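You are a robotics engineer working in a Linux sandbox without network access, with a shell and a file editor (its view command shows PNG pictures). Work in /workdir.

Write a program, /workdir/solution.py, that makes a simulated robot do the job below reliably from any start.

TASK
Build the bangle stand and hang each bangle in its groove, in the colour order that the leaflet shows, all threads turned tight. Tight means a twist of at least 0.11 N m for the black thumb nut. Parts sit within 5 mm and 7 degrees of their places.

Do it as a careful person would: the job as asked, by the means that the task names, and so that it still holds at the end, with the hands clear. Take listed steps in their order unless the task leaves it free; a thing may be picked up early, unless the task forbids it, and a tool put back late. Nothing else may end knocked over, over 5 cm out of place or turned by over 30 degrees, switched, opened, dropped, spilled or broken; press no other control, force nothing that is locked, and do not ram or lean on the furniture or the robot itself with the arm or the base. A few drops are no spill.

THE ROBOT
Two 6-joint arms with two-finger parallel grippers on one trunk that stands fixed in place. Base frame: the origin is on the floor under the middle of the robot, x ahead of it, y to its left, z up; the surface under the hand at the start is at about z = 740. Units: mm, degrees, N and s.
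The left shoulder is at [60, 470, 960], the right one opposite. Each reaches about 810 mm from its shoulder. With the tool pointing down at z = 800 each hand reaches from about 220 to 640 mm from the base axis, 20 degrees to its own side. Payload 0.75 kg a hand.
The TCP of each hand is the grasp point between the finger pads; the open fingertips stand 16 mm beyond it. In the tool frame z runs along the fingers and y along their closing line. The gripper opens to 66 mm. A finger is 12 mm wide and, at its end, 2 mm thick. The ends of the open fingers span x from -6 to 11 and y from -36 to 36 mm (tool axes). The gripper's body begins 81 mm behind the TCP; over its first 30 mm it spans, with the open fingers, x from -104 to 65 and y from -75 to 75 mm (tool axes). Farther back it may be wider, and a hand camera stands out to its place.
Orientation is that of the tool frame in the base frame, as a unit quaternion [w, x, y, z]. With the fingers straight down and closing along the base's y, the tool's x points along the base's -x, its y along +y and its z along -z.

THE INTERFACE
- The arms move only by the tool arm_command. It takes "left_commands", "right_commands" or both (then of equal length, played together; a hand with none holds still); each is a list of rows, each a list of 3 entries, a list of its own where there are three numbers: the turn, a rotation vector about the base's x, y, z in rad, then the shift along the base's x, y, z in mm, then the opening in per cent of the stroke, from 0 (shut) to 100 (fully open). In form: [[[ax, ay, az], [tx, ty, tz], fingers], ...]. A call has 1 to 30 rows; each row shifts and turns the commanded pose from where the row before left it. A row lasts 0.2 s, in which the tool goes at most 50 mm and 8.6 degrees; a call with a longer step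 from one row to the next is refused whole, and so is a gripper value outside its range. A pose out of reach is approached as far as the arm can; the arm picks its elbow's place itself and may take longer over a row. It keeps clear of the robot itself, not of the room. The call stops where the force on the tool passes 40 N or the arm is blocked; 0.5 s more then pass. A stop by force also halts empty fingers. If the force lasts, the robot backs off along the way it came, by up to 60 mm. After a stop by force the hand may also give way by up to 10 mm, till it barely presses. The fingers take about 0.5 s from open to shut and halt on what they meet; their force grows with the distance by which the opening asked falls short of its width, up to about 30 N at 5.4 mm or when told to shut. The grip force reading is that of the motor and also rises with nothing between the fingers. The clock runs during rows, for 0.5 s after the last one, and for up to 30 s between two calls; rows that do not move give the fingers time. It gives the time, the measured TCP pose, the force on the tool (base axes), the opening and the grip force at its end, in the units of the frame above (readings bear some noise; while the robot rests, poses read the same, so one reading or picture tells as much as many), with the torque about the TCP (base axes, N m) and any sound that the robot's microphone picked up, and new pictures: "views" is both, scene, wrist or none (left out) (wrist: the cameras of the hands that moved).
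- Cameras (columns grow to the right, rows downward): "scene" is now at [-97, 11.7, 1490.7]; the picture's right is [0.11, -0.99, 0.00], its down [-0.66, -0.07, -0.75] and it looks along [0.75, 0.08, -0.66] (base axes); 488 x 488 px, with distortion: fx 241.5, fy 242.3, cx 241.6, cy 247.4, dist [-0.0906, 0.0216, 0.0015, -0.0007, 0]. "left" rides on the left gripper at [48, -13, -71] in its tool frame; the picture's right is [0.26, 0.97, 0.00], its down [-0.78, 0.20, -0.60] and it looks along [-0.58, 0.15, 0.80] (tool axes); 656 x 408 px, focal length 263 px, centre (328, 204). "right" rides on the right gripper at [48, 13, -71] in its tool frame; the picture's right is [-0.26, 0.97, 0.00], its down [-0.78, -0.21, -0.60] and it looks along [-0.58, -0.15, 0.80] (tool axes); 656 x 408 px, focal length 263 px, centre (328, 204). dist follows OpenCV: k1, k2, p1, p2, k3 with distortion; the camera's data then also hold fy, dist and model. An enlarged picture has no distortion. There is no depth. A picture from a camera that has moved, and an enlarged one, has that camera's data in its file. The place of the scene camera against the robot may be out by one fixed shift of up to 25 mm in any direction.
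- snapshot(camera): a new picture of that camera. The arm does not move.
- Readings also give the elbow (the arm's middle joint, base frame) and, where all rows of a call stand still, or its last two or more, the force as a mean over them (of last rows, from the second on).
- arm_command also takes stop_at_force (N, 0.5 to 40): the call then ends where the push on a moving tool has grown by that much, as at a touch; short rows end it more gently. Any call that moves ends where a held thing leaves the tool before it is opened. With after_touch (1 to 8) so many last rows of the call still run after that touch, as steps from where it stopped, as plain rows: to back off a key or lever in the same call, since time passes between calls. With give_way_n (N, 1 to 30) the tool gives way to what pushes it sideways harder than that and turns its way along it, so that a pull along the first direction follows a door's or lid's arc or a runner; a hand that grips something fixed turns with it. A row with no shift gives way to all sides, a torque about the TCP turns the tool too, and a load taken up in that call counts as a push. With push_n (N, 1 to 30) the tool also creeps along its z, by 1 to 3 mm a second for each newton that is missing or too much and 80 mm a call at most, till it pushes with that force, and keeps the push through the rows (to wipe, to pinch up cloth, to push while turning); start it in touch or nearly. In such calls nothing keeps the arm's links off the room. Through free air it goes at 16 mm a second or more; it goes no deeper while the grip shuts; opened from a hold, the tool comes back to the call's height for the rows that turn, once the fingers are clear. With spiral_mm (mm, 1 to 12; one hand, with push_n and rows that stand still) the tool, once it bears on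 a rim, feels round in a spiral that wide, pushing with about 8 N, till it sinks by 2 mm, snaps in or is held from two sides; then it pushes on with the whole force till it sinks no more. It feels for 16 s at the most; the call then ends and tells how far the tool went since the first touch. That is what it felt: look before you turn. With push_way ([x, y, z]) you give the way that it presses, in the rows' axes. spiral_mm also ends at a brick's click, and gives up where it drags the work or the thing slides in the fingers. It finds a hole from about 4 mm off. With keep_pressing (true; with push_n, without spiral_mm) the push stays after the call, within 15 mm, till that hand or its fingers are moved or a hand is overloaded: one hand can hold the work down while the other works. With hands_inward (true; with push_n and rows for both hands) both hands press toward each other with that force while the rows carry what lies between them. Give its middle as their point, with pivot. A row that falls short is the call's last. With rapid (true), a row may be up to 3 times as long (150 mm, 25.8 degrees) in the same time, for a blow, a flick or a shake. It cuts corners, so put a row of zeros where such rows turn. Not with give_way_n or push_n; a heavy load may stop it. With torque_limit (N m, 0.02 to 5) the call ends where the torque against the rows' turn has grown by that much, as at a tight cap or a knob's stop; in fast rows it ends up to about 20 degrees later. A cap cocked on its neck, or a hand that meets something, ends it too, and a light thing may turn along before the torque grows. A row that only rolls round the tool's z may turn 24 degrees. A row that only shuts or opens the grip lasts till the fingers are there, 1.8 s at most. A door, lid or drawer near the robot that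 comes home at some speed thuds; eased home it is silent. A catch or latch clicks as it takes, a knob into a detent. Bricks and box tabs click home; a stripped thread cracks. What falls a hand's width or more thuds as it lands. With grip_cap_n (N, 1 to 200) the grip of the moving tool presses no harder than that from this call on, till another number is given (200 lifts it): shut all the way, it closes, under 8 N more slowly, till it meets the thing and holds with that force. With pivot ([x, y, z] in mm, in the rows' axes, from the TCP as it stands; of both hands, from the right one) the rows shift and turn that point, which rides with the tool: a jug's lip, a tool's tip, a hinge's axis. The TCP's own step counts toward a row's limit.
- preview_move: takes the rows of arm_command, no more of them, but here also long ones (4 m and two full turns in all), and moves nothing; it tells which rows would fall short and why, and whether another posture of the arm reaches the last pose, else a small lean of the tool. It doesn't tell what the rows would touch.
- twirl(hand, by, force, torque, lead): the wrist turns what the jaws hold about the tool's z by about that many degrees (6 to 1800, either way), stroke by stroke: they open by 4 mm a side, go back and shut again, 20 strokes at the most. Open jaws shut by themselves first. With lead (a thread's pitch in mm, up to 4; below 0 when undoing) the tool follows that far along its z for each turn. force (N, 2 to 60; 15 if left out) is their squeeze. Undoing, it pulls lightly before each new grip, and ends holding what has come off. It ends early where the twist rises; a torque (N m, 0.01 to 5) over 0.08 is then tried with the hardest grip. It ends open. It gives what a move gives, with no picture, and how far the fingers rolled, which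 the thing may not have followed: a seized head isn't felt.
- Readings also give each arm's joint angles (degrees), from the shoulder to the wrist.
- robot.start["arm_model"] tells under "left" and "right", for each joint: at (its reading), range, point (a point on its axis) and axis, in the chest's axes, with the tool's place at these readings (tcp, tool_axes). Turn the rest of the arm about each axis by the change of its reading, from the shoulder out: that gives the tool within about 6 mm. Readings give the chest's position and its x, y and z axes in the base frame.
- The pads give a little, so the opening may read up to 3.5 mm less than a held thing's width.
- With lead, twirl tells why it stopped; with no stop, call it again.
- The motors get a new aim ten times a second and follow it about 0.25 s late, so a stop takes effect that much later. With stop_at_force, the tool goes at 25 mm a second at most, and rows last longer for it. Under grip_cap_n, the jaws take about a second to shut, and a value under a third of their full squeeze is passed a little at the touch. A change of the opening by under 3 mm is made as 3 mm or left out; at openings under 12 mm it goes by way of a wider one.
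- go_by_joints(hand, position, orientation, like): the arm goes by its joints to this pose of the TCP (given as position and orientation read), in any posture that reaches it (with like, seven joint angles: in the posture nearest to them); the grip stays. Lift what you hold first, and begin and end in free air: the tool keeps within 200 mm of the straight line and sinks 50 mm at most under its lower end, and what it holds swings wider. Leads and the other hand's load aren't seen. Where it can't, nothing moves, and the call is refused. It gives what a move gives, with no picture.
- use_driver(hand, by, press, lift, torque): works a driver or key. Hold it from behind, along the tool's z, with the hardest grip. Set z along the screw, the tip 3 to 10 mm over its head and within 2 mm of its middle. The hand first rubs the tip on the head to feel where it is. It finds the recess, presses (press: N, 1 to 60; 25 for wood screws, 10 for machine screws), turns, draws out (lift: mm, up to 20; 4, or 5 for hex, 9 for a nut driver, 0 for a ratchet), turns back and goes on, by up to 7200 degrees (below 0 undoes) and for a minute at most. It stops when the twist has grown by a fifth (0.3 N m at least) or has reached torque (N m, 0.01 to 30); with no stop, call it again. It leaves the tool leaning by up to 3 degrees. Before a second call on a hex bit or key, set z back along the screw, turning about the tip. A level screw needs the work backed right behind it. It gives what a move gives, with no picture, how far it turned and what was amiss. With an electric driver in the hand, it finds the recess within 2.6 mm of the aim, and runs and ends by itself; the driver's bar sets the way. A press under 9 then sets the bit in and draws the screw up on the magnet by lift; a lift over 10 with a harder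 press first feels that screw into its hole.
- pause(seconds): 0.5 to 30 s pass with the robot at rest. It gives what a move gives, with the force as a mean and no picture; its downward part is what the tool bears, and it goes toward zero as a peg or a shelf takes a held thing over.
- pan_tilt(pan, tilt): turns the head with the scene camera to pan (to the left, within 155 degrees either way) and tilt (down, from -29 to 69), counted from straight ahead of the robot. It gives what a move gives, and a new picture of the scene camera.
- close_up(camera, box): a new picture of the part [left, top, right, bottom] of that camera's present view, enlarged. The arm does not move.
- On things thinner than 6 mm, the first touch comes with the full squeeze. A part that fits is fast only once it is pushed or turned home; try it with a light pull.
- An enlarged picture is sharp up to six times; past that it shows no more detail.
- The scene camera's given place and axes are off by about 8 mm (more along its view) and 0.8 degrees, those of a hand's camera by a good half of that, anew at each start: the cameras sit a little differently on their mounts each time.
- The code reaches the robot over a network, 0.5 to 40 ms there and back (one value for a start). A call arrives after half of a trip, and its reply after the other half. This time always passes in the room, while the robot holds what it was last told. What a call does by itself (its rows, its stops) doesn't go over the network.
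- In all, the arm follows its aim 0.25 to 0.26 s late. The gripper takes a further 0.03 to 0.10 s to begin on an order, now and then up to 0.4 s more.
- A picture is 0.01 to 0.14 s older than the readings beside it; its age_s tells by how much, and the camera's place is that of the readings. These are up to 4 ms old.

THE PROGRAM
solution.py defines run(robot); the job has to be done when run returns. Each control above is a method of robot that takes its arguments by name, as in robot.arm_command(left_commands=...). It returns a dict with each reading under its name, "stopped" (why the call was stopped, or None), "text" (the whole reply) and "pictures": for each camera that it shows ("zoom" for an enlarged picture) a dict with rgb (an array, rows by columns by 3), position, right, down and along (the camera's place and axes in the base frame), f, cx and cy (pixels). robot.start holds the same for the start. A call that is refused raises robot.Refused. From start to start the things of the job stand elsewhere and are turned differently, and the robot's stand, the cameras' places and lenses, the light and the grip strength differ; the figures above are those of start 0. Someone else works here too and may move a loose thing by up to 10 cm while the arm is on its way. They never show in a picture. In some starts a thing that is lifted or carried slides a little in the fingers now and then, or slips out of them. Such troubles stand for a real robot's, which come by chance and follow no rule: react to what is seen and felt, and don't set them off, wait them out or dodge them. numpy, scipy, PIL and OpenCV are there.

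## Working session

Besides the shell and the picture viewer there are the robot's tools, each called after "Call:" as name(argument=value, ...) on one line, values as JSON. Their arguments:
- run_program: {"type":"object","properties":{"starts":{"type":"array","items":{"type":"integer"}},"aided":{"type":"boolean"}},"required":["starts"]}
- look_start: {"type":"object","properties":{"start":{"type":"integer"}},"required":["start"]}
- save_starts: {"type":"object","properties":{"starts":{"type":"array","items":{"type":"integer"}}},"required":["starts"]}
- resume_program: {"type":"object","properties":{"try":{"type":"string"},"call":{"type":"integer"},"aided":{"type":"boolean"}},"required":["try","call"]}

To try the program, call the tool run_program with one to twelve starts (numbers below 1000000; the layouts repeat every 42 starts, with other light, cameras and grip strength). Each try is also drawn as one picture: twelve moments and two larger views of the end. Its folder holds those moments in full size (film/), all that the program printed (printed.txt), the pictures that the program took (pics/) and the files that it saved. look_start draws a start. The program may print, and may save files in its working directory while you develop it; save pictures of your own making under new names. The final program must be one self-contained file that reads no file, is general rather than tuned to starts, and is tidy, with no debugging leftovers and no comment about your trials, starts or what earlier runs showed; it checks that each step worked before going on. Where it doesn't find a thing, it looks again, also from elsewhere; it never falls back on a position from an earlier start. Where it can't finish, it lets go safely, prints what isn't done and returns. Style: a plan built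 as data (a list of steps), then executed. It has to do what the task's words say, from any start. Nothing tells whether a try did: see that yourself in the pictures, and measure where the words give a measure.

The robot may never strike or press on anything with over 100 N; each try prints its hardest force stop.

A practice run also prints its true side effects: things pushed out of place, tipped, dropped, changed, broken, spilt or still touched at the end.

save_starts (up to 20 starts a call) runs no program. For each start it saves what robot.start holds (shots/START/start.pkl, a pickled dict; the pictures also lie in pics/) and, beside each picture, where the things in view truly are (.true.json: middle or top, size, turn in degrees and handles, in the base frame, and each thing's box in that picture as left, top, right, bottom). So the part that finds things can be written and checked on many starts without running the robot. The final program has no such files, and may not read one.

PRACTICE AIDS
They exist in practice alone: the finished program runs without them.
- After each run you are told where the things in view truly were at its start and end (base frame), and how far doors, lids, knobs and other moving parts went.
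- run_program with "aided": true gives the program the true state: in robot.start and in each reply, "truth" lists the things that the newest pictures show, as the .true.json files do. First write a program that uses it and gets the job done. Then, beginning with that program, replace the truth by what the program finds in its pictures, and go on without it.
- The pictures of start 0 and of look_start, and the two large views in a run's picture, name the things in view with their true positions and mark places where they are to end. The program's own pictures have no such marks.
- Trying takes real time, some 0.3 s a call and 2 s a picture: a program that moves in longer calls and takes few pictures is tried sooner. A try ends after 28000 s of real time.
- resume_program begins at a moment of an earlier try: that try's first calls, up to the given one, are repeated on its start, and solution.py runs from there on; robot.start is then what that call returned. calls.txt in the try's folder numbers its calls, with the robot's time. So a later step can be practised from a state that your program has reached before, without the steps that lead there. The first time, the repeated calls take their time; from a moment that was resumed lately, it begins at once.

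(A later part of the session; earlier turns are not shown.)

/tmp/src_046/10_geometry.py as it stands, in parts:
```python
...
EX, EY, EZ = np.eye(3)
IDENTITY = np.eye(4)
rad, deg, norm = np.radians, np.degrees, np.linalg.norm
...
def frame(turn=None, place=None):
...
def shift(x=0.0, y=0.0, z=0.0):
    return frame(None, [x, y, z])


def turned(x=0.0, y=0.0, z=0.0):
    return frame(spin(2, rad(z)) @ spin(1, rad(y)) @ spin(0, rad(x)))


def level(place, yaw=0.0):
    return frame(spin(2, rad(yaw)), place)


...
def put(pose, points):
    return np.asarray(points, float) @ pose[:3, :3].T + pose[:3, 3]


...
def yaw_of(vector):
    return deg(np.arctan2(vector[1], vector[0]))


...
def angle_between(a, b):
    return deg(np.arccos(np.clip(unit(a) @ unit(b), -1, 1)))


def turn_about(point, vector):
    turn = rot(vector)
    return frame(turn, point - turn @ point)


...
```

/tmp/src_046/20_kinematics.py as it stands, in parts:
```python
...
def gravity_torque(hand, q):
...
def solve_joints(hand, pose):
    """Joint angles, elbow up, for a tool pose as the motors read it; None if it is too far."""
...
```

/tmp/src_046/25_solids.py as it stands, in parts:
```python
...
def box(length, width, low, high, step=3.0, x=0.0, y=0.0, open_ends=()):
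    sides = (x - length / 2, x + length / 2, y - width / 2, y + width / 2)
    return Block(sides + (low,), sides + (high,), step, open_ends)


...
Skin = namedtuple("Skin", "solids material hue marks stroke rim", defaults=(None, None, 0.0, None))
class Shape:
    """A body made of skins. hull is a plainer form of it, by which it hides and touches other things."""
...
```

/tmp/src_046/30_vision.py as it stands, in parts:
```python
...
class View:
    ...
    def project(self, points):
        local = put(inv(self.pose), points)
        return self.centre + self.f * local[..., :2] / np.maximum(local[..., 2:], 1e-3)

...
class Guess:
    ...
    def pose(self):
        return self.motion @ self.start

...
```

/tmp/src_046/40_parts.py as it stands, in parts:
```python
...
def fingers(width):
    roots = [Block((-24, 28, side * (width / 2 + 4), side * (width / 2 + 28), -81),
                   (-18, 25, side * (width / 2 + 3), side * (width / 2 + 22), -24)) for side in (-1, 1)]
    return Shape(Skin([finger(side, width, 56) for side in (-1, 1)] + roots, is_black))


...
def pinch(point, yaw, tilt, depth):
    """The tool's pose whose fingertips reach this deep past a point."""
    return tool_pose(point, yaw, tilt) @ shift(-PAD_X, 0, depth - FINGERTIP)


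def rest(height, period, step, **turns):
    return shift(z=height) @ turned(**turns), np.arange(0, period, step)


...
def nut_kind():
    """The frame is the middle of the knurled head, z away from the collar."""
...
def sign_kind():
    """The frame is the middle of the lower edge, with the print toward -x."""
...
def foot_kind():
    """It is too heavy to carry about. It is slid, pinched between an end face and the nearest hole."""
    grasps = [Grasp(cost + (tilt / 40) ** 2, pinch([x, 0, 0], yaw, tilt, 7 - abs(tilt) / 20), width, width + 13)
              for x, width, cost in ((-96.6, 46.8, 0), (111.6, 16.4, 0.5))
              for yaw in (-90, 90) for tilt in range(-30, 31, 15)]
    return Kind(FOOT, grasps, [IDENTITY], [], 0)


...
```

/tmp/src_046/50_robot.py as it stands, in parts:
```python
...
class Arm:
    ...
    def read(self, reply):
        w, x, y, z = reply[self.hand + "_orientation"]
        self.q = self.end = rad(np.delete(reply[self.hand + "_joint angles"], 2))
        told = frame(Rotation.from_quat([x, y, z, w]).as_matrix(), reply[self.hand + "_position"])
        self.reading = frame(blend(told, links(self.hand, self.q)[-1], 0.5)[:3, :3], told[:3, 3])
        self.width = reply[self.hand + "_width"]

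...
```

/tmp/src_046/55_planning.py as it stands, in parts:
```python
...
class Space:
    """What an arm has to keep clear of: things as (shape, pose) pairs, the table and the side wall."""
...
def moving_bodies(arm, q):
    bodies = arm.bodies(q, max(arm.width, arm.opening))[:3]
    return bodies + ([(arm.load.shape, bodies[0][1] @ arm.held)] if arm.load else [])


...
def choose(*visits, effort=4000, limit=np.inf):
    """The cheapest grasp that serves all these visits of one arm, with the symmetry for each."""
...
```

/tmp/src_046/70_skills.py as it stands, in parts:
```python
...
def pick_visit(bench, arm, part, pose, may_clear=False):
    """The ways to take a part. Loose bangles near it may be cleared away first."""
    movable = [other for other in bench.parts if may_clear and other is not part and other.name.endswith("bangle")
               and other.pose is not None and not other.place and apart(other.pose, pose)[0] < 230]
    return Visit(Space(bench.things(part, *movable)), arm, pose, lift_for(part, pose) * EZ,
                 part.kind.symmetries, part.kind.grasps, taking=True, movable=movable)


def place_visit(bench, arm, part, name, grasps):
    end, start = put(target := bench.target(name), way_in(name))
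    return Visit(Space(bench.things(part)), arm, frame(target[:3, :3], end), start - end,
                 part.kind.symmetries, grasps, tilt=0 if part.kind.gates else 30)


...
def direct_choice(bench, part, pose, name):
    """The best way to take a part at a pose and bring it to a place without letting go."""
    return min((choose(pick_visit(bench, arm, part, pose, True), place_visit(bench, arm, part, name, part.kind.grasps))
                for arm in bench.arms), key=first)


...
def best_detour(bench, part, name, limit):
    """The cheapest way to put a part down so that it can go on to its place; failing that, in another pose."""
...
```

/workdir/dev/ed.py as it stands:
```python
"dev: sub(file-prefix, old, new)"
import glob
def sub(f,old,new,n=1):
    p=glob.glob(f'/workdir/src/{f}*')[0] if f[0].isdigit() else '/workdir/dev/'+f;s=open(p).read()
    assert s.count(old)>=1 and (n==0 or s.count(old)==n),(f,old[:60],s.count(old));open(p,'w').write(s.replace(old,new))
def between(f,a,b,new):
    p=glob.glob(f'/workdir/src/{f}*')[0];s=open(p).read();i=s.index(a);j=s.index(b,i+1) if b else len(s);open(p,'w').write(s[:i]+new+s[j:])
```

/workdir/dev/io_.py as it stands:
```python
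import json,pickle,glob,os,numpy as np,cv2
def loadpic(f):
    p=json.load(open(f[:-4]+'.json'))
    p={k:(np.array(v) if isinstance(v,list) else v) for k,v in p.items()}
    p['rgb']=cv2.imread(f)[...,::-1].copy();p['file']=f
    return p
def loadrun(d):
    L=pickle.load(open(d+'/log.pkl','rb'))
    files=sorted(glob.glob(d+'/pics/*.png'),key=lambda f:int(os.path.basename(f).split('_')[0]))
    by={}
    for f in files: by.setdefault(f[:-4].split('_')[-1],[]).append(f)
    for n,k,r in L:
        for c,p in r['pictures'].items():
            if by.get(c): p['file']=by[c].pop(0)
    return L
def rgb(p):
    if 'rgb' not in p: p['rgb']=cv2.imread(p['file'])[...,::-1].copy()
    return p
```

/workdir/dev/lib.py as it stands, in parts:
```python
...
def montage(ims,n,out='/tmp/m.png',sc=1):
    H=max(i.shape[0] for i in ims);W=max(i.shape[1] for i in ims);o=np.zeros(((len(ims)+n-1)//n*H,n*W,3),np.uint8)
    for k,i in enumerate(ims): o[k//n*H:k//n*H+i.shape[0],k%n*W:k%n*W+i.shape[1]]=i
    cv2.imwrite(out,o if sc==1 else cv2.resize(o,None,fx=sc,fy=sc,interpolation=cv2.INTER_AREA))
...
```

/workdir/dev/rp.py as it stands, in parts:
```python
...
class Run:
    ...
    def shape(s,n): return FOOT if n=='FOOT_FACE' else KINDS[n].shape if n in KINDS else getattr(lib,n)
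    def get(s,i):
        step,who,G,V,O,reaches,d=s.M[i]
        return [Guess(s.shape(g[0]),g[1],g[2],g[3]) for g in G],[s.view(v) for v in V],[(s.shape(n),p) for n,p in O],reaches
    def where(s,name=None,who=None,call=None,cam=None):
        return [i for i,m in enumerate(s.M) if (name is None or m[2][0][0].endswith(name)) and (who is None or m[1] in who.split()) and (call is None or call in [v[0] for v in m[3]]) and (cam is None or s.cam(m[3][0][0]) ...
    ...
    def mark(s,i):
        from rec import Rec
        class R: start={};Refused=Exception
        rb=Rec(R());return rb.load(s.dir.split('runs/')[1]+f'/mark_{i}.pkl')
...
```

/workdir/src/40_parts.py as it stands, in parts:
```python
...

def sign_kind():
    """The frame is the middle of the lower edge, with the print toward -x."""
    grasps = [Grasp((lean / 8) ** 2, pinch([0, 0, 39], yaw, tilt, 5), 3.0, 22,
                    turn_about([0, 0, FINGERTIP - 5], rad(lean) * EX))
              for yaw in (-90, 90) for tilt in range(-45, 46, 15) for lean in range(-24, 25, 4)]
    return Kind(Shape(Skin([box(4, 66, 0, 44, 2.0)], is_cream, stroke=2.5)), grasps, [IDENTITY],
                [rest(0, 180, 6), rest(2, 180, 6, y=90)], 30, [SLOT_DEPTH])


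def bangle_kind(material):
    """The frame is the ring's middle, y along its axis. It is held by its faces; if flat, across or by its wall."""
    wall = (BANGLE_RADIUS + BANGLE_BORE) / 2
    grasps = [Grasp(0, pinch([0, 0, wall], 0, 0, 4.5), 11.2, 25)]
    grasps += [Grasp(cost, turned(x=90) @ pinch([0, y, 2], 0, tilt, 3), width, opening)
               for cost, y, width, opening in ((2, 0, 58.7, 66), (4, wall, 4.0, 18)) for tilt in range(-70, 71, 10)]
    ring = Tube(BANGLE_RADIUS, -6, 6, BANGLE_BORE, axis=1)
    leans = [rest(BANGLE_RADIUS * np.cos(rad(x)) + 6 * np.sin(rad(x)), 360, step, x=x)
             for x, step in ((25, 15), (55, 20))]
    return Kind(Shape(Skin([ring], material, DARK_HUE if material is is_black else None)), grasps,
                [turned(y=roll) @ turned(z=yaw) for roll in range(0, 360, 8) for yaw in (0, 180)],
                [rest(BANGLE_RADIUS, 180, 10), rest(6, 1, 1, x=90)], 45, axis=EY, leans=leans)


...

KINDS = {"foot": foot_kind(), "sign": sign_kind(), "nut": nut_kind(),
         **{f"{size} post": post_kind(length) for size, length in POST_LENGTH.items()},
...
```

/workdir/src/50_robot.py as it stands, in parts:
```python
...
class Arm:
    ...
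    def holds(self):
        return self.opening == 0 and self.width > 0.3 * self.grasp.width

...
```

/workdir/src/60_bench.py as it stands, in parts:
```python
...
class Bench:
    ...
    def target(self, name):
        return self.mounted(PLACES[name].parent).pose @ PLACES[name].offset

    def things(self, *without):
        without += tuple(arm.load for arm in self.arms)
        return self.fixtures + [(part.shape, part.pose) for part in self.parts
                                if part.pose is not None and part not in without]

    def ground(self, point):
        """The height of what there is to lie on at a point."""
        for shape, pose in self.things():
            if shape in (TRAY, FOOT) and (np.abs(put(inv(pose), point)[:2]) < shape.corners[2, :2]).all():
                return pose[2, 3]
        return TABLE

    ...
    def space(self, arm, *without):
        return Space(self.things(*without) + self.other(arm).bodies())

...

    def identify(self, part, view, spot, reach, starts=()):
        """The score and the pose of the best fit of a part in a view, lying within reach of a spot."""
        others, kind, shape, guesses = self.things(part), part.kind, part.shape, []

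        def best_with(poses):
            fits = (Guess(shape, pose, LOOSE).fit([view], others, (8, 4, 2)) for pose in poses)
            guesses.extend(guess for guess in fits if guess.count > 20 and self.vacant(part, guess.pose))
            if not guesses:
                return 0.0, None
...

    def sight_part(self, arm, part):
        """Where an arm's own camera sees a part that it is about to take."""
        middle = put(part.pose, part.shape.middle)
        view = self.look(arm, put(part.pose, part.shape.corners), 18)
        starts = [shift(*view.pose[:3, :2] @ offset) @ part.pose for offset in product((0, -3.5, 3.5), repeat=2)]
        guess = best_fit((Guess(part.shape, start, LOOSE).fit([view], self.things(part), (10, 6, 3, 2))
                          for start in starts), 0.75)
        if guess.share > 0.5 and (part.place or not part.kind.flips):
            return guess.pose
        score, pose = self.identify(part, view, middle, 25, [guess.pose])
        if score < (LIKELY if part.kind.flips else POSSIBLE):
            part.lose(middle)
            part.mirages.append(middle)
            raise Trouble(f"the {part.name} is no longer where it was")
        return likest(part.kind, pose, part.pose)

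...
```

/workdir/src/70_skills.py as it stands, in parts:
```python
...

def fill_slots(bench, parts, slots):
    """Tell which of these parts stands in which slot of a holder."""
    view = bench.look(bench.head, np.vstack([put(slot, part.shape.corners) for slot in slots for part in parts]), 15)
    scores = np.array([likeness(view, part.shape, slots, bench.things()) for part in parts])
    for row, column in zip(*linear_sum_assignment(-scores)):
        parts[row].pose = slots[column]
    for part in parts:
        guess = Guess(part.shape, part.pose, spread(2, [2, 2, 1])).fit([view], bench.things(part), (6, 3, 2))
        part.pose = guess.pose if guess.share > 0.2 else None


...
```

```bash
cd /workdir; cat > dev/t1.py <<'EOF'
from rp import *
for run,calls in (('046_start416',range(129,136)),('046_start378',range(718,726))):
    L=loadrun('/workdir/runs/'+run)
    for i in calls:
        n,k,r=L[i]
        if 't' in r: print(i,n,{a:(len(b),b[-1][2]) if isinstance(b,list) else b for a,b in k.items()},r['t'],r['right_position'],r['right_width'],r['right_gripper_force'],r['right_contact_force'],r['stopped'],[l for l in r['text'].split('\n') if 'sound' in l or 'hear' in l])
EOF
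/tmp/py t1.py; ls runs/046_start378/o0[67]*; ls runs/046_start378/pics | sed -n 1,3p; ls runs/046_start378/film
```

```text
129 arm_command {'right_commands': (2, 33.333333333333336)} 127.9 [564.2, -386.6, 801.0] 21.7 0.0 [1.9, -0.1, 0.2] None []
130 arm_command {'right_commands': (1, 0.0), 'grip_cap_n': 8} 130.2 [563.8, -386.4, 801.1] 3.4 8.4 [-0.1, 0.0, 0.8] None []
131 arm_command {'right_commands': (3, 0.0)} 131.5 [562.7, -384.8, 826.9] 0.9 0.1 [0.3, 0.6, -1.9] stopped in row 3 (right hand): the held thing left the tool; the commanded pose is now the measured one []
134 arm_command {'right_commands': (15, 0.0)} 135.4 [375.9, -150.1, 845.3] 0.9 0.1 [2.9, 2.2, -1.4] None []
718 arm_command {'right_commands': (2, 37.878787878787875)} 875.3 [323.4, -155.2, 813.8] 25.4 0.0 [1.4, 0.4, 0.2] None []
719 arm_command {'right_commands': (1, 0.0)} 876.2 [323.4, -155.9, 813.6] 11.2 31.8 [0.3, 1.9, 0.1] None []
720 arm_command {'right_commands': (5, 0.0)} 877.8 [322.1, -157.9, 858.0] 11.2 32.7 [-0.7, 0.4, -1.8] None []
722 arm_command {'right_commands': (14, 0.0)} 882.0 [231.2, 58.1, 856.3] 3.1 31.9 [-1.5, -3.4, -0.6] None []
724 arm_command {'left_commands': (14, 100.0)} 885.5 [232.0, 58.6, 856.5] 3.1 31.8 [0.0, -2.9, 0.6] None []
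725 arm_command {'right_commands': (17, 0.0)} 889.5 [309.0, -430.4, 1059.6] 3.1 32.2 [2.3, 0.9, 1.8] None []
runs/046_start378/o0603_middle_nut.jpg
runs/046_start378/o0610_take.jpg
runs/046_start378/o0624_take.jpg
runs/046_start378/o0626_take.jpg
runs/046_start378/o0638_low_nut.jpg
runs/046_start378/o0643_low_nut.jpg
runs/046_start378/o0652_low_nut.jpg
runs/046_start378/o0657_low_nut.jpg
runs/046_start378/o0665_low_nut.jpg
runs/046_start378/o0678_low_nut.jpg
runs/046_start378/o0689_low_nut.jpg
runs/046_start378/o0707_low_nut.jpg
runs/046_start378/o0714_take.jpg
000_left.json
000_left.png
000_right.json
00_0s.png
01_44s.png
02_93s.png
03_165s.png
04_256s.png
05_401s.png
06_584s.png
07_727s.png
08_898s.png
09_1167s.png
10_1440s.png
11_1735s.png
```

View /workdir/runs/046_start378/film.png

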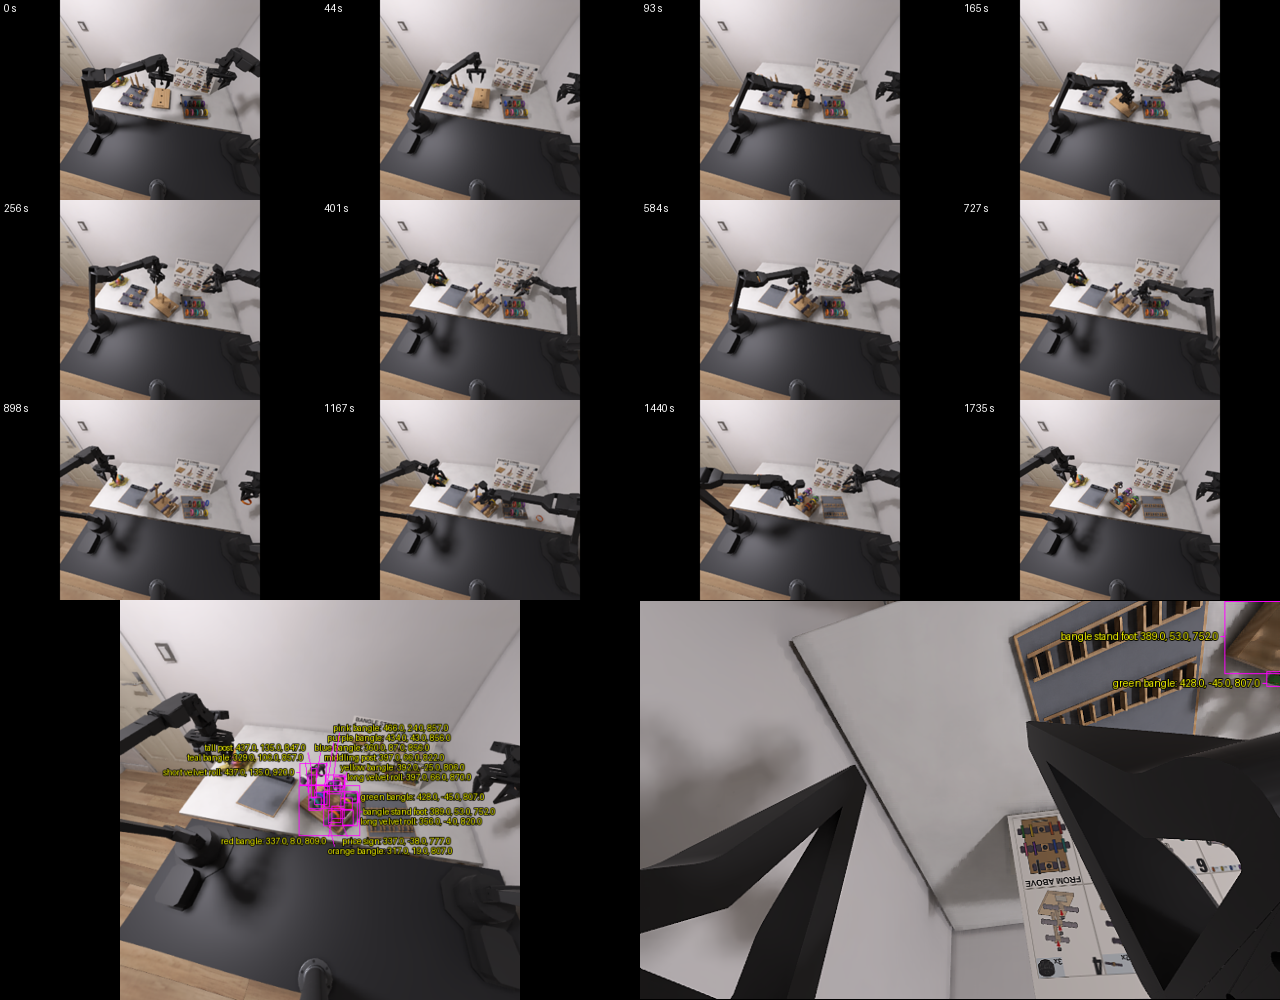

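```bash
cd /workdir; cat > dev/t1.py <<'EOF'
from rp import *
R=Run('046_start378');b=R.mark(18);arm=b.arms[1];L=R.L
part=next(p for p in b.parts if p.name=='orange bangle');arm.read(L[720][2]);arm.load=part;arm.held=inv(part.kind.grasps[0].pose);arm.width=11.2;arm.opening=0
sp=b.space(arm);c=arm.aim(arm.q,0);Q=[arm.q]
for a,t,_ in L[722][1]['right_commands']:
    c=frame(rot(a)@c[:3,:3],c[:3,3]+t);q=solve_joints('right',c);Q.append(q-SAG*gravity_torque('right',q))
Q=np.array(Q);F=np.array([np.interp(np.arange(0,len(Q)+2,.25),np.arange(len(Q)),x) for x in Q.T]).T
S=np.array([F[max(0,i-8):i+1].mean(0) for i in range(len(F))])
for X in (F,S): print([[round(sp.gap(*x)) for x in moving_bodies(arm,q)][3] for q in X[::2]])
ims=[]
for run,call in (('046_start416',125),('046_start401',None),('046_start387',None),('045_start350',None)):
    R=Run(run);I=R.where(name='sign')
    for who in ('fill_slots','sight_part','measure','identify'):
        J=[i for i in I if R.M[i][1]==who]
        if J:
            i=max(J,key=lambda i:R.M[i][2][0][5]*R.M[i][2][0][6]);G,V,O,re=R.get(i);P=R.M[i][2][0][4]
            for v in V[:(3 if who=='measure' else 1)]:
                px=v.project(put(P,G[0].shape.corners));c=px.mean(0);h=max(np.ptp(px,axis=0))*.65
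                ims.append(cv2.warpAffine(np.clip(v.image,0,255).astype(np.uint8)[...,::-1],np.float32([[120/h,0,120-c[0]*120/h],[0,120/h,120-c[1]*120/h]]),(240,240),flags=cv2.INTER_CUBIC))
montage(ims,6)
EOF
/tmp/py t1.py; grep -l "not seen in the" runs/04[0-6]*/log.txt runs/03[7-9]*/log.txt | xargs grep -c "not seen in the"
```

```text
[26, 25, 25, 28, 31, 35, 39, 43, 45, 45, 45, 45, 45, 45, 45, 45, 45, 45, 45, 45, 43, 26, 22, 20, 18, 17, 15, 14, 14, 14, 14, 14, 14, 14]
[26, 26, 25, 26, 27, 28, 31, 35, 39, 43, 45, 45, 45, 45, 45, 45, 45, 45, 45, 45, 45, 45, 45, 27, 22, 20, 18, 17, 16, 15, 14, 14, 14, 14]
runs/043_start310/log.txt:5
runs/046_start416/log.txt:5
runs/037_start201/log.txt:1
runs/037_start205/log.txt:9
```

View /tmp/m.png

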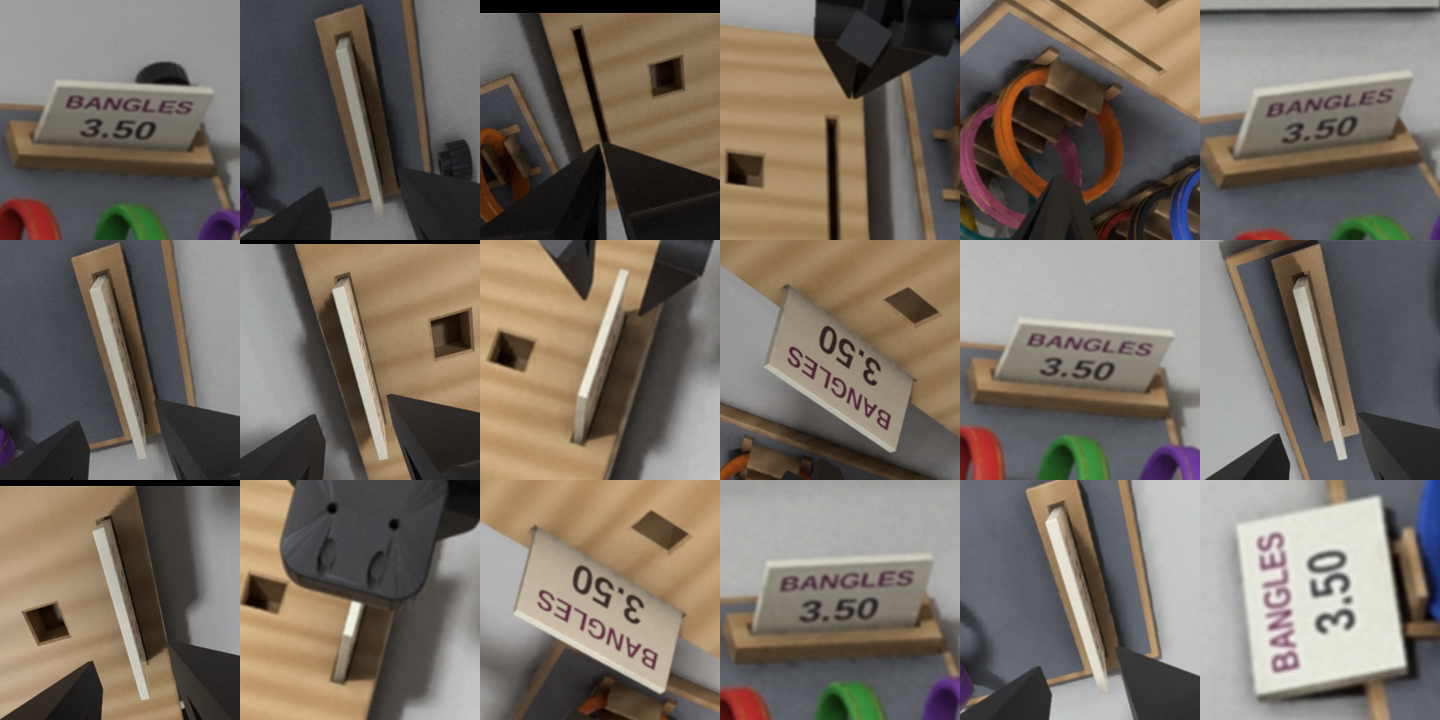

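```bash
cd /workdir; cat > dev/e1.py <<'EOF'
from ed import *
sub('50','return self.opening == 0 and self.width > 0.3 * self.grasp.width','return self.opening == 0 and self.width > 2')
between('40','def sign_kind():','def bangle_kind','''def sign_kind():
    """The frame is the middle of the lower edge. Both faces bear the same print."""
    grasps = [Grasp((lean / 8) ** 2, pinch([0, 0, 39], yaw, tilt, 5), 3.0, 22,
                    turn_about([0, 0, FINGERTIP - 5], rad(lean) * EX) if lean else IDENTITY)
              for yaw in (-90, 90) for tilt in range(-45, 46, 15) for lean in range(-24, 25, 4)]
    grasps += [Grasp(3, pinch([0, y, 35], yaw, side * tilt, 5), 3.0, 22)
               for y in (-22, 22) for yaw in (-90, 90) for side in (-1, 1) for tilt in range(20, 71, 5)]
    return Kind(Shape(Skin([box(4, 66, 0, 44, 2.0)], is_cream, stroke=2.5)), grasps, [IDENTITY],
                [rest(0, 180, 6), rest(2, 180, 6, y=90)], 30, [SLOT_DEPTH])


def fallen_sign_kind():
    """A sign that lies flat can only be taken across its edges, and stood on end. The frame is that end's middle."""
    grasps = [Grasp(0, pinch([x * np.sign(tilt), 0, 50], yaw, tilt * np.cos(rad(yaw)), 0), 43.2, 58)
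              for x in (0,) for yaw in (0,) for tilt in chain(range(-80, -29, 5), range(30, 81, 5))]
    symmetries = [turn_about(33 * EZ, rad(x) * EX) @ turned(z=z) for x in (0, 180) for z in (0, 180)]
    return Kind(Shape(Skin([box(4, 44, 0, 66, 2.0)], is_cream, stroke=2.5)), grasps, symmetries,
                [rest(2, 180, 6, y=90)], 30, [SLOT_DEPTH])


''')
sub('40','''KINDS = {"foot": foot_kind(), "sign": sign_kind(), "nut": nut_kind(),''','''ON_END = shift(0, 22, 33) @ turned(x=90)     # a sign's own frame, in that of a fallen one
KINDS = {"foot": foot_kind(), "sign": sign_kind(), "fallen sign": fallen_sign_kind(), "nut": nut_kind(),''')
EOF
/tmp/py e1.py; sed -n '/^def tool_pose/,/^def inv/p;/^def turn_about/,/^def twist/p' src/10_geometry.py; sed -n '/^class Block/,/^class Tube/p' src/25_solids.py | grep -A3 "def gap"; cat > dev/t_sign.py <<'EOF'
from rp import *
import glob
K=KINDS['fallen sign']
for g in K.grasps[11:]:
    f=put(g.pose,fingers(58).corners);print(round(angle_between(g.pose[:3,2],-EZ)),f[:,0].min().round(1),f[:,0].max().round(1),end=' | ')
print()
for d in sorted(glob.glob('/workdir/runs/04[56]_*'))[int(sys.argv[1])::2]:
    R=Run.__new__(Run);R.dir=d;b=R.mark(5);p=next(p for p in b.parts if p.name=='sign');p.kind=KINDS['sign']._replace(symmetries=[IDENTITY,turned(z=180)]);p.shape=p.kind.shape;out=[]
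    for a in b.arms: a.failures=[]
    for z in (0,180):
        P=b.target('sign')@turned(z=z)@ON_END;p.pose=P;p.place='sign';c=direct_choice(b,p,P,'sign');out.append((round(float(c.cost),1),c.arm and c.arm.hand))
    print(d[-3:],b.target('sign')[:2,3].round(),round(yaw_of(b.foot.pose[:3,0])),out)
EOF
/tmp/py t_sign.py 0 & /tmp/py t_sign.py 1 | tail -n +2; wait
```

```text
def tool_pose(place, yaw=0.0, tilt=0.0):
    """Fingers down, camera facing yaw, the fingers then swung that way by tilt."""
    return frame(spin(2, rad(yaw)) @ spin(1, np.pi - rad(tilt)), place)


def inv(pose):
def turn_about(point, vector):
    turn = rot(vector)
    return frame(turn, point - turn @ point)


def twist(motion, point):
    def gap(self, points):
        return (self.normals @ points.T - self.limits[:, None]).max(0)

    def mask(self, project, size):
339 [357. -69.] 70 [(9.9, 'right'), (7.2, 'right')]
347 [ 402. -113.] 86 [(inf, None), (3.2, 'right')]
350 [408. -97.] 92 [(inf, None), (3.3, 'right')]
353 [374. -68.] 66 [(5.0, 'right'), (3.1, 'right')]
365 [415. -89.] 82 [(inf, None), (2.7, 'right')]
376 [352. -11.] 56 [(10.2, 'right'), (9.7, 'right')]
382 [337. -71.] 72 [(12.1, 'right'), (3.6, 'left')]
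387 [360. -68.] 78 [(7.2, 'right'), (4.2, 'right')]
396 [462. -13.] -150 [(4.3, 'left'), (3.1, 'right')]
401 [ 354. -100.] 67 [(3.3, 'right'), (3.2, 'right')]
412 [388. -51.] 77 [(6.9, 'right'), (5.5, 'right')]
416 [ 354. -179.] 82 [(3.7, 'right'), (4.3, 'right')]
30 -70.4 4.4 | 35 -76.4 4.1 | 40 -81.7 3.9 | 45 -86.5 3.6 | 50 -90.6 3.2 | 55 -94.0 2.9 | 60 -96.7 2.5 | 65 -98.6 2.1 | 70 -99.8 1.7 | 75 -100.2 1.3 | 80 -99.9 0.9 | 
338 [452. -56.] -151 [(3.0, 'left'), (3.2, 'right')]
343 [438. -42.] 81 [(27.4, 'right'), (2.7, 'right')]
348 [411. -64.] 89 [(inf, None), (3.9, 'left')]
352 [350. -13.] 53 [(6.1, 'right'), (9.7, 'right')]
361 [ 381. -147.] 79 [(4.1, 'right'), (3.7, 'right')]
367 [402.  -3.] 54 [(20.6, 'right'), (2.7, 'left')]
378 [309. -28.] 58 [(6.4, 'right'), (7.9, 'right')]
386 [309. -16.] 57 [(10.3, 'right'), (inf, None)]
391 [354. -63.] 64 [(4.9, 'right'), (3.7, 'right')]
399 [409. -23.] 47 [(14.5, 'right'), (4.1, 'left')]
410 [361. -65.] 63 [(3.8, 'right'), (3.3, 'right')]
414 [ 432. -125.] 86 [(9.2, 'right'), (3.3, 'right')]
```

```bash
cd /workdir; cat > dev/e1.py <<'EOF'
from ed import *
sub('40','''    grasps = [Grasp(0, pinch([x * np.sign(tilt), 0, 50], yaw, tilt * np.cos(rad(yaw)), 0), 43.2, 58)
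              for x in (0,) for yaw in (0,) for tilt in chain(range(-80, -29, 5), range(30, 81, 5))]
''','''    grasps = [Grasp(0, pinch([side * (1.4 - 5 * np.cos(rad(tilt))), 0, 50], 0, side * tilt, 0), 43.2, 57)
              for side in (-1, 1) for tilt in range(30, 86, 5)]
''')
sub('40','''pinch([0, y, 35], yaw, side * tilt, 5), 3.0, 22)
               for y in (-22, 22) for yaw in (-90, 90) for side in (-1, 1) for tilt in range(20, 71, 5)]''','''pinch([0, side * yaw / 4, 36], yaw, -side * tilt, 5), 3.0, 22)
               for yaw in (-90, 90) for side in (-1, 1) for tilt in range(20, 86, 5)]''')
EOF
/tmp/py e1.py; cat > dev/t_sign.py <<'EOF'
from rp import *
import glob
rng=np.random.default_rng(int(sys.argv[1]))
for d in sorted(glob.glob('/workdir/runs/04[56]_*'))[int(sys.argv[1])::2]:
    R=Run.__new__(Run);R.dir=d;b=R.mark(5);p=next(p for p in b.parts if p.name=='sign');p.kind=KINDS['sign']._replace(symmetries=[IDENTITY,turned(z=180)]);p.shape=p.kind.shape;out=[];src=p.pose[:3,3]
    for a in b.arms: a.failures=[]
    for z in (0,180):
        P=b.target('sign')@turned(z=z)@ON_END;p.pose=P;p.place='sign';c=direct_choice(b,p,P,'sign');out.append((round(float(c.cost),1),c.arm and c.arm.hand[0]))
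    p.kind=KINDS['fallen sign'];p.shape=p.kind.shape;p.place=None;o2=[]
    while len(o2)<6:
        s=src+rng.random()*(b.target('sign')[:3,3]-src)+rng.normal(0,50,3);s[2]=b.ground(s);P=level(s,rng.uniform(0,180))@shift(-33,0,0)@p.kind.rests[0][0]
        if Space(b.things(p)).gap(p.shape,shift(z=3)@P)<2.5 or any(b.ground(c)!=s[2] for c in put(P,p.shape.corners)): continue
        p.pose=P;c=direct_choice(b,p,P,'sign');o2.append((round(float(c.cost)) if c.arm else None,c.arm and c.arm.hand[0]+str(len(c.blockers)),round(norm((s-b.arms[1].shoulder)[:2]))))
    print(d[-3:],out,o2)
EOF
/tmp/py t_sign.py 0 & /tmp/py t_sign.py 1; wait
```

```text
338 [(3.0, 'l'), (3.2, 'r')] [(None, None, 643), (None, None, 560), (23, 'r0', 610), (None, None, 678), (29, 'r2', 485), (13, 'r0', 625)]
343 [(27.4, 'r'), (2.7, 'r')] [(12, 'l0', 585), (12, 'l0', 608), (12, 'l0', 616), (None, None, 632), (None, None, 638), (12, 'l0', 570)]
348 [(inf, None), (3.9, 'l')] [(None, None, 650), (12, 'r0', 579), (None, None, 639), (None, None, 642), (13, 'r0', 430), (None, None, 454)]
352 [(6.1, 'r'), (9.1, 'r')] [(None, None, 407), (14, 'l0', 552), (None, None, 529), (12, 'l0', 557), (None, None, 590), (None, None, 467)]
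361 [(4.1, 'r'), (3.7, 'r')] [(None, None, 598), (None, None, 571), (12, 'l0', 486), (13, 'l0', 490), (14, 'r0', 544), (None, None, 507)]
367 [(20.6, 'r'), (2.7, 'l')] [(14, 'l0', 608), (None, None, 645), (None, None, 509), (None, None, 633), (None, None, 635), (None, None, 639)]
378 [(6.4, 'r'), (7.8, 'r')] [(None, None, 625), (None, None, 554), (12, 'l0', 557), (12, 'l0', 580), (None, None, 540), (None, None, 425)]
386 [(9.0, 'r'), (20.9, 'r')] [(12, 'l0', 641), (12, 'l0', 662), (None, None, 632), (None, None, 473), (12, 'l0', 559), (None, None, 643)]
391 [(4.9, 'r'), (3.7, 'r')] [(12, 'r0', 538), (None, None, 567), (None, None, 451), (20, 'r1', 593), (22, 'r1', 569), (12, 'r0', 526)]
399 [(14.5, 'r'), (4.1, 'l')] [(12, 'r0', 631), (12, 'r0', 604), (14, 'r0', 597), (13, 'r0', 640), (15, 'l0', 634), (14, 'r0', 619)]
410 [(3.8, 'r'), (3.3, 'r')] [(44, 'r4', 459), (13, 'l0', 623), (None, None, 457), (None, None, 566), (None, None, 538), (None, None, 491)]
414 [(9.3, 'r'), (3.3, 'r')] [(12, 'r0', 517), (15, 'r0', 607), (12, 'r0', 410), (18, 'r0', 554), (18, 'r0', 535), (17, 'r0', 512)]
339 [(9.9, 'r'), (7.2, 'r')] [(12, 'l0', 544), (None, None, 531), (14, 'r0', 552), (26, 'r2', 614), (22, 'r1', 373), (None, None, 445)]
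347 [(inf, None), (3.2, 'r')] [(12, 'l0', 540), (12, 'r0', 445), (12, 'r0', 575), (12, 'l0', 513), (13, 'r0', 456), (15, 'r0', 462)]
350 [(inf, None), (3.3, 'r')] [(None, None, 626), (None, None, 611), (24, 'r1', 465), (None, None, 647), (13, 'r0', 555), (13, 'l0', 684)]
353 [(5.0, 'r'), (3.1, 'r')] [(12, 'r0', 608), (13, 'r0', 456), (12, 'r0', 615), (13, 'r0', 453), (14, 'r0', 594), (14, 'r0', 485)]
365 [(inf, None), (2.7, 'r')] [(14, 'r0', 513), (26, 'r2', 531), (None, None, 681), (26, 'r2', 591), (14, 'r0', 631), (None, None, 576)]
376 [(9.9, 'r'), (9.4, 'r')] [(12, 'l0', 591), (12, 'l0', 582), (None, None, 478), (13, 'l0', 578), (None, None, 593), (None, None, 512)]
382 [(12.1, 'r'), (3.6, 'l')] [(12, 'l0', 561), (12, 'l0', 603), (12, 'l0', 556), (12, 'l0', 534), (12, 'r0', 543), (31, 'r3', 582)]
387 [(7.2, 'r'), (4.2, 'r')] [(None, None, 656), (15, 'r0', 445), (12, 'l0', 525), (12, 'r0', 420), (12, 'r0', 537), (14, 'r0', 571)]
396 [(4.3, 'l'), (3.1, 'r')] [(None, None, 638), (12, 'r0', 503), (13, 'r0', 495), (12, 'r0', 537), (12, 'r0', 513), (12, 'r0', 482)]
401 [(3.3, 'r'), (3.2, 'r')] [(12, 'r0', 571), (19, 'r1', 461), (23, 'r1', 393), (13, 'r0', 413), (None, None, 576), (12, 'r0', 558)]
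412 [(6.9, 'r'), (5.5, 'r')] [(13, 'r0', 610), (None, None, 613), (12, 'l0', 590), (12, 'r0', 542), (25, 'r2', 558), (None, None, 547)]
416 [(3.7, 'r'), (4.3, 'r')] [(13, 'l0', 509), (30, 'r2', 578), (None, None, 512), (None, None, 615), (14, 'r0', 487), (45, 'r4', 326)]
```

```bash
cd /workdir; cat > dev/t_sign.py <<'EOF'
from rp import *
import glob,time
rng=np.random.default_rng(int(sys.argv[1]))
for d in sorted(glob.glob('/workdir/runs/04[56]_*'))[int(sys.argv[1])::2]:
    R=Run.__new__(Run);R.dir=d;b=R.mark(5);p=next(p for p in b.parts if p.name=='sign');src=p.pose[:3,3]
    for a in b.arms: a.failures=[]
    p.kind=KINDS['fallen sign'];p.shape=p.kind.shape;p.place=None;o2=[]
    pl=[[round(angle_between(g.pose[:3,2],-EZ)*np.sign(g.pose[0,2])) for g in p.kind.grasps if choose(place_visit(b,a,p,'sign',[g])).arm] for a in b.arms]
    n=0
    while n<4:
        s=src+rng.random()*(b.target('sign')[:3,3]-src)+rng.normal(0,50,3);s[2]=b.ground(s);P=level(s,rng.uniform(0,180))@shift(-33,0,0)@p.kind.rests[0][0]
        if Space(b.things(p)).gap(p.shape,shift(z=3)@P)<2.5 or any(b.ground(c)!=s[2] for c in put(P,p.shape.corners)): continue
        n+=1;p.pose=P;c=direct_choice(b,p,P,'sign')
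        if not c.arm:
            t=time.time();m=best_detour(b,p,'sign',np.inf)
            o2.append(([round(float(min(99,choose(pick_visit(b,a,p,P,True)).cost))) for a in b.arms],round(float(min(999,m.cost))),round(time.time()-t),round(Space(b.things(p),room=False).gap(p.shape,shift(z=9)@P)),int(s[2])))
    print(d[-3:],[(min([x for x in l if x>0],default=0),max(l,default=0),len(l)) for l in pl],o2)
EOF
timeout 500 /tmp/py t_sign.py 0 & timeout 500 /tmp/py t_sign.py 1; wait
```

```text
339 [(30, 70, 15), (30, 60, 15)] [([99, 99], 999, 0, 0, 748)]
347 [(30, 70, 15), (30, 75, 18)] [([99, 99], 999, 0, 7, 740)]
350 [(30, 70, 15), (30, 50, 8)] [([99, 99], 999, 0, 4, 748), ([99, 9], 33, 3, 3, 740)]
353 [(30, 70, 15), (30, 70, 17)] []
365 [(30, 70, 15), (30, 75, 18)] [([99, 99], 999, 0, 5, 748), ([99, 11], 31, 3, 6, 740), ([99, 99], 999, 0, 9, 740)]
376 [(30, 70, 15), (30, 30, 1)] [([10, 11], 30, 5, 6, 740)]
382 [(30, 70, 15), (30, 60, 15)] []
387 [(30, 70, 15), (30, 75, 18)] [([99, 16], 36, 7, 5, 748)]
396 [(0, 0, 0), (30, 70, 15)] [([99, 10], 30, 4, 5, 740)]
401 [(30, 70, 15), (30, 60, 14)] []
412 [(30, 70, 15), (30, 75, 18)] []
416 [(50, 65, 6), (30, 65, 11)] []
338 [(0, 0, 0), (30, 70, 15)] [([99, 99], 999, 0, 12, 740), ([99, 99], 999, 0, 4, 740), ([11, 99], 33, 2, 39, 740)]
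343 [(30, 70, 15), (30, 70, 17)] [([99, 17], 37, 3, 10, 740)]
348 [(30, 70, 15), (30, 70, 17)] [([99, 99], 999, 0, 8, 748), ([99, 99], 999, 0, 19, 740)]
352 [(30, 70, 15), (30, 30, 2)] [([99, 9], 32, 8, 4, 740), ([99, 9], 33, 6, 3, 740)]
361 [(35, 70, 13), (30, 50, 8)] [([99, 11], 39, 4, 8, 740), ([99, 10], 34, 8, 20, 740), ([99, 9], 34, 7, 17, 740)]
367 [(30, 65, 14), (30, 35, 2)] [([99, 99], 999, 0, 5, 740), ([99, 24], 81, 3, 6, 748)]
378 [(30, 70, 15), (30, 30, 1)] [([9, 9], 28, 5, 9, 764)]
386 [(30, 70, 15), (30, 35, 2)] [([99, 21], 79, 3, 1, 748), ([99, 13], 71, 2, 5, 748), ([99, 16], 74, 2, 9, 748), ([99, 16], 73, 3, 9, 748)]
391 [(30, 70, 15), (30, 55, 11)] [([99, 18], 38, 4, 3, 748)]
399 [(30, 50, 9), (30, 55, 8)] []
410 [(30, 70, 15), (30, 50, 3)] [([99, 99], 999, 0, 4, 740), ([99, 99], 999, 0, 4, 740), ([99, 9], 31, 5, 6, 740)]
414 [(35, 70, 13), (30, 85, 18)] []
```

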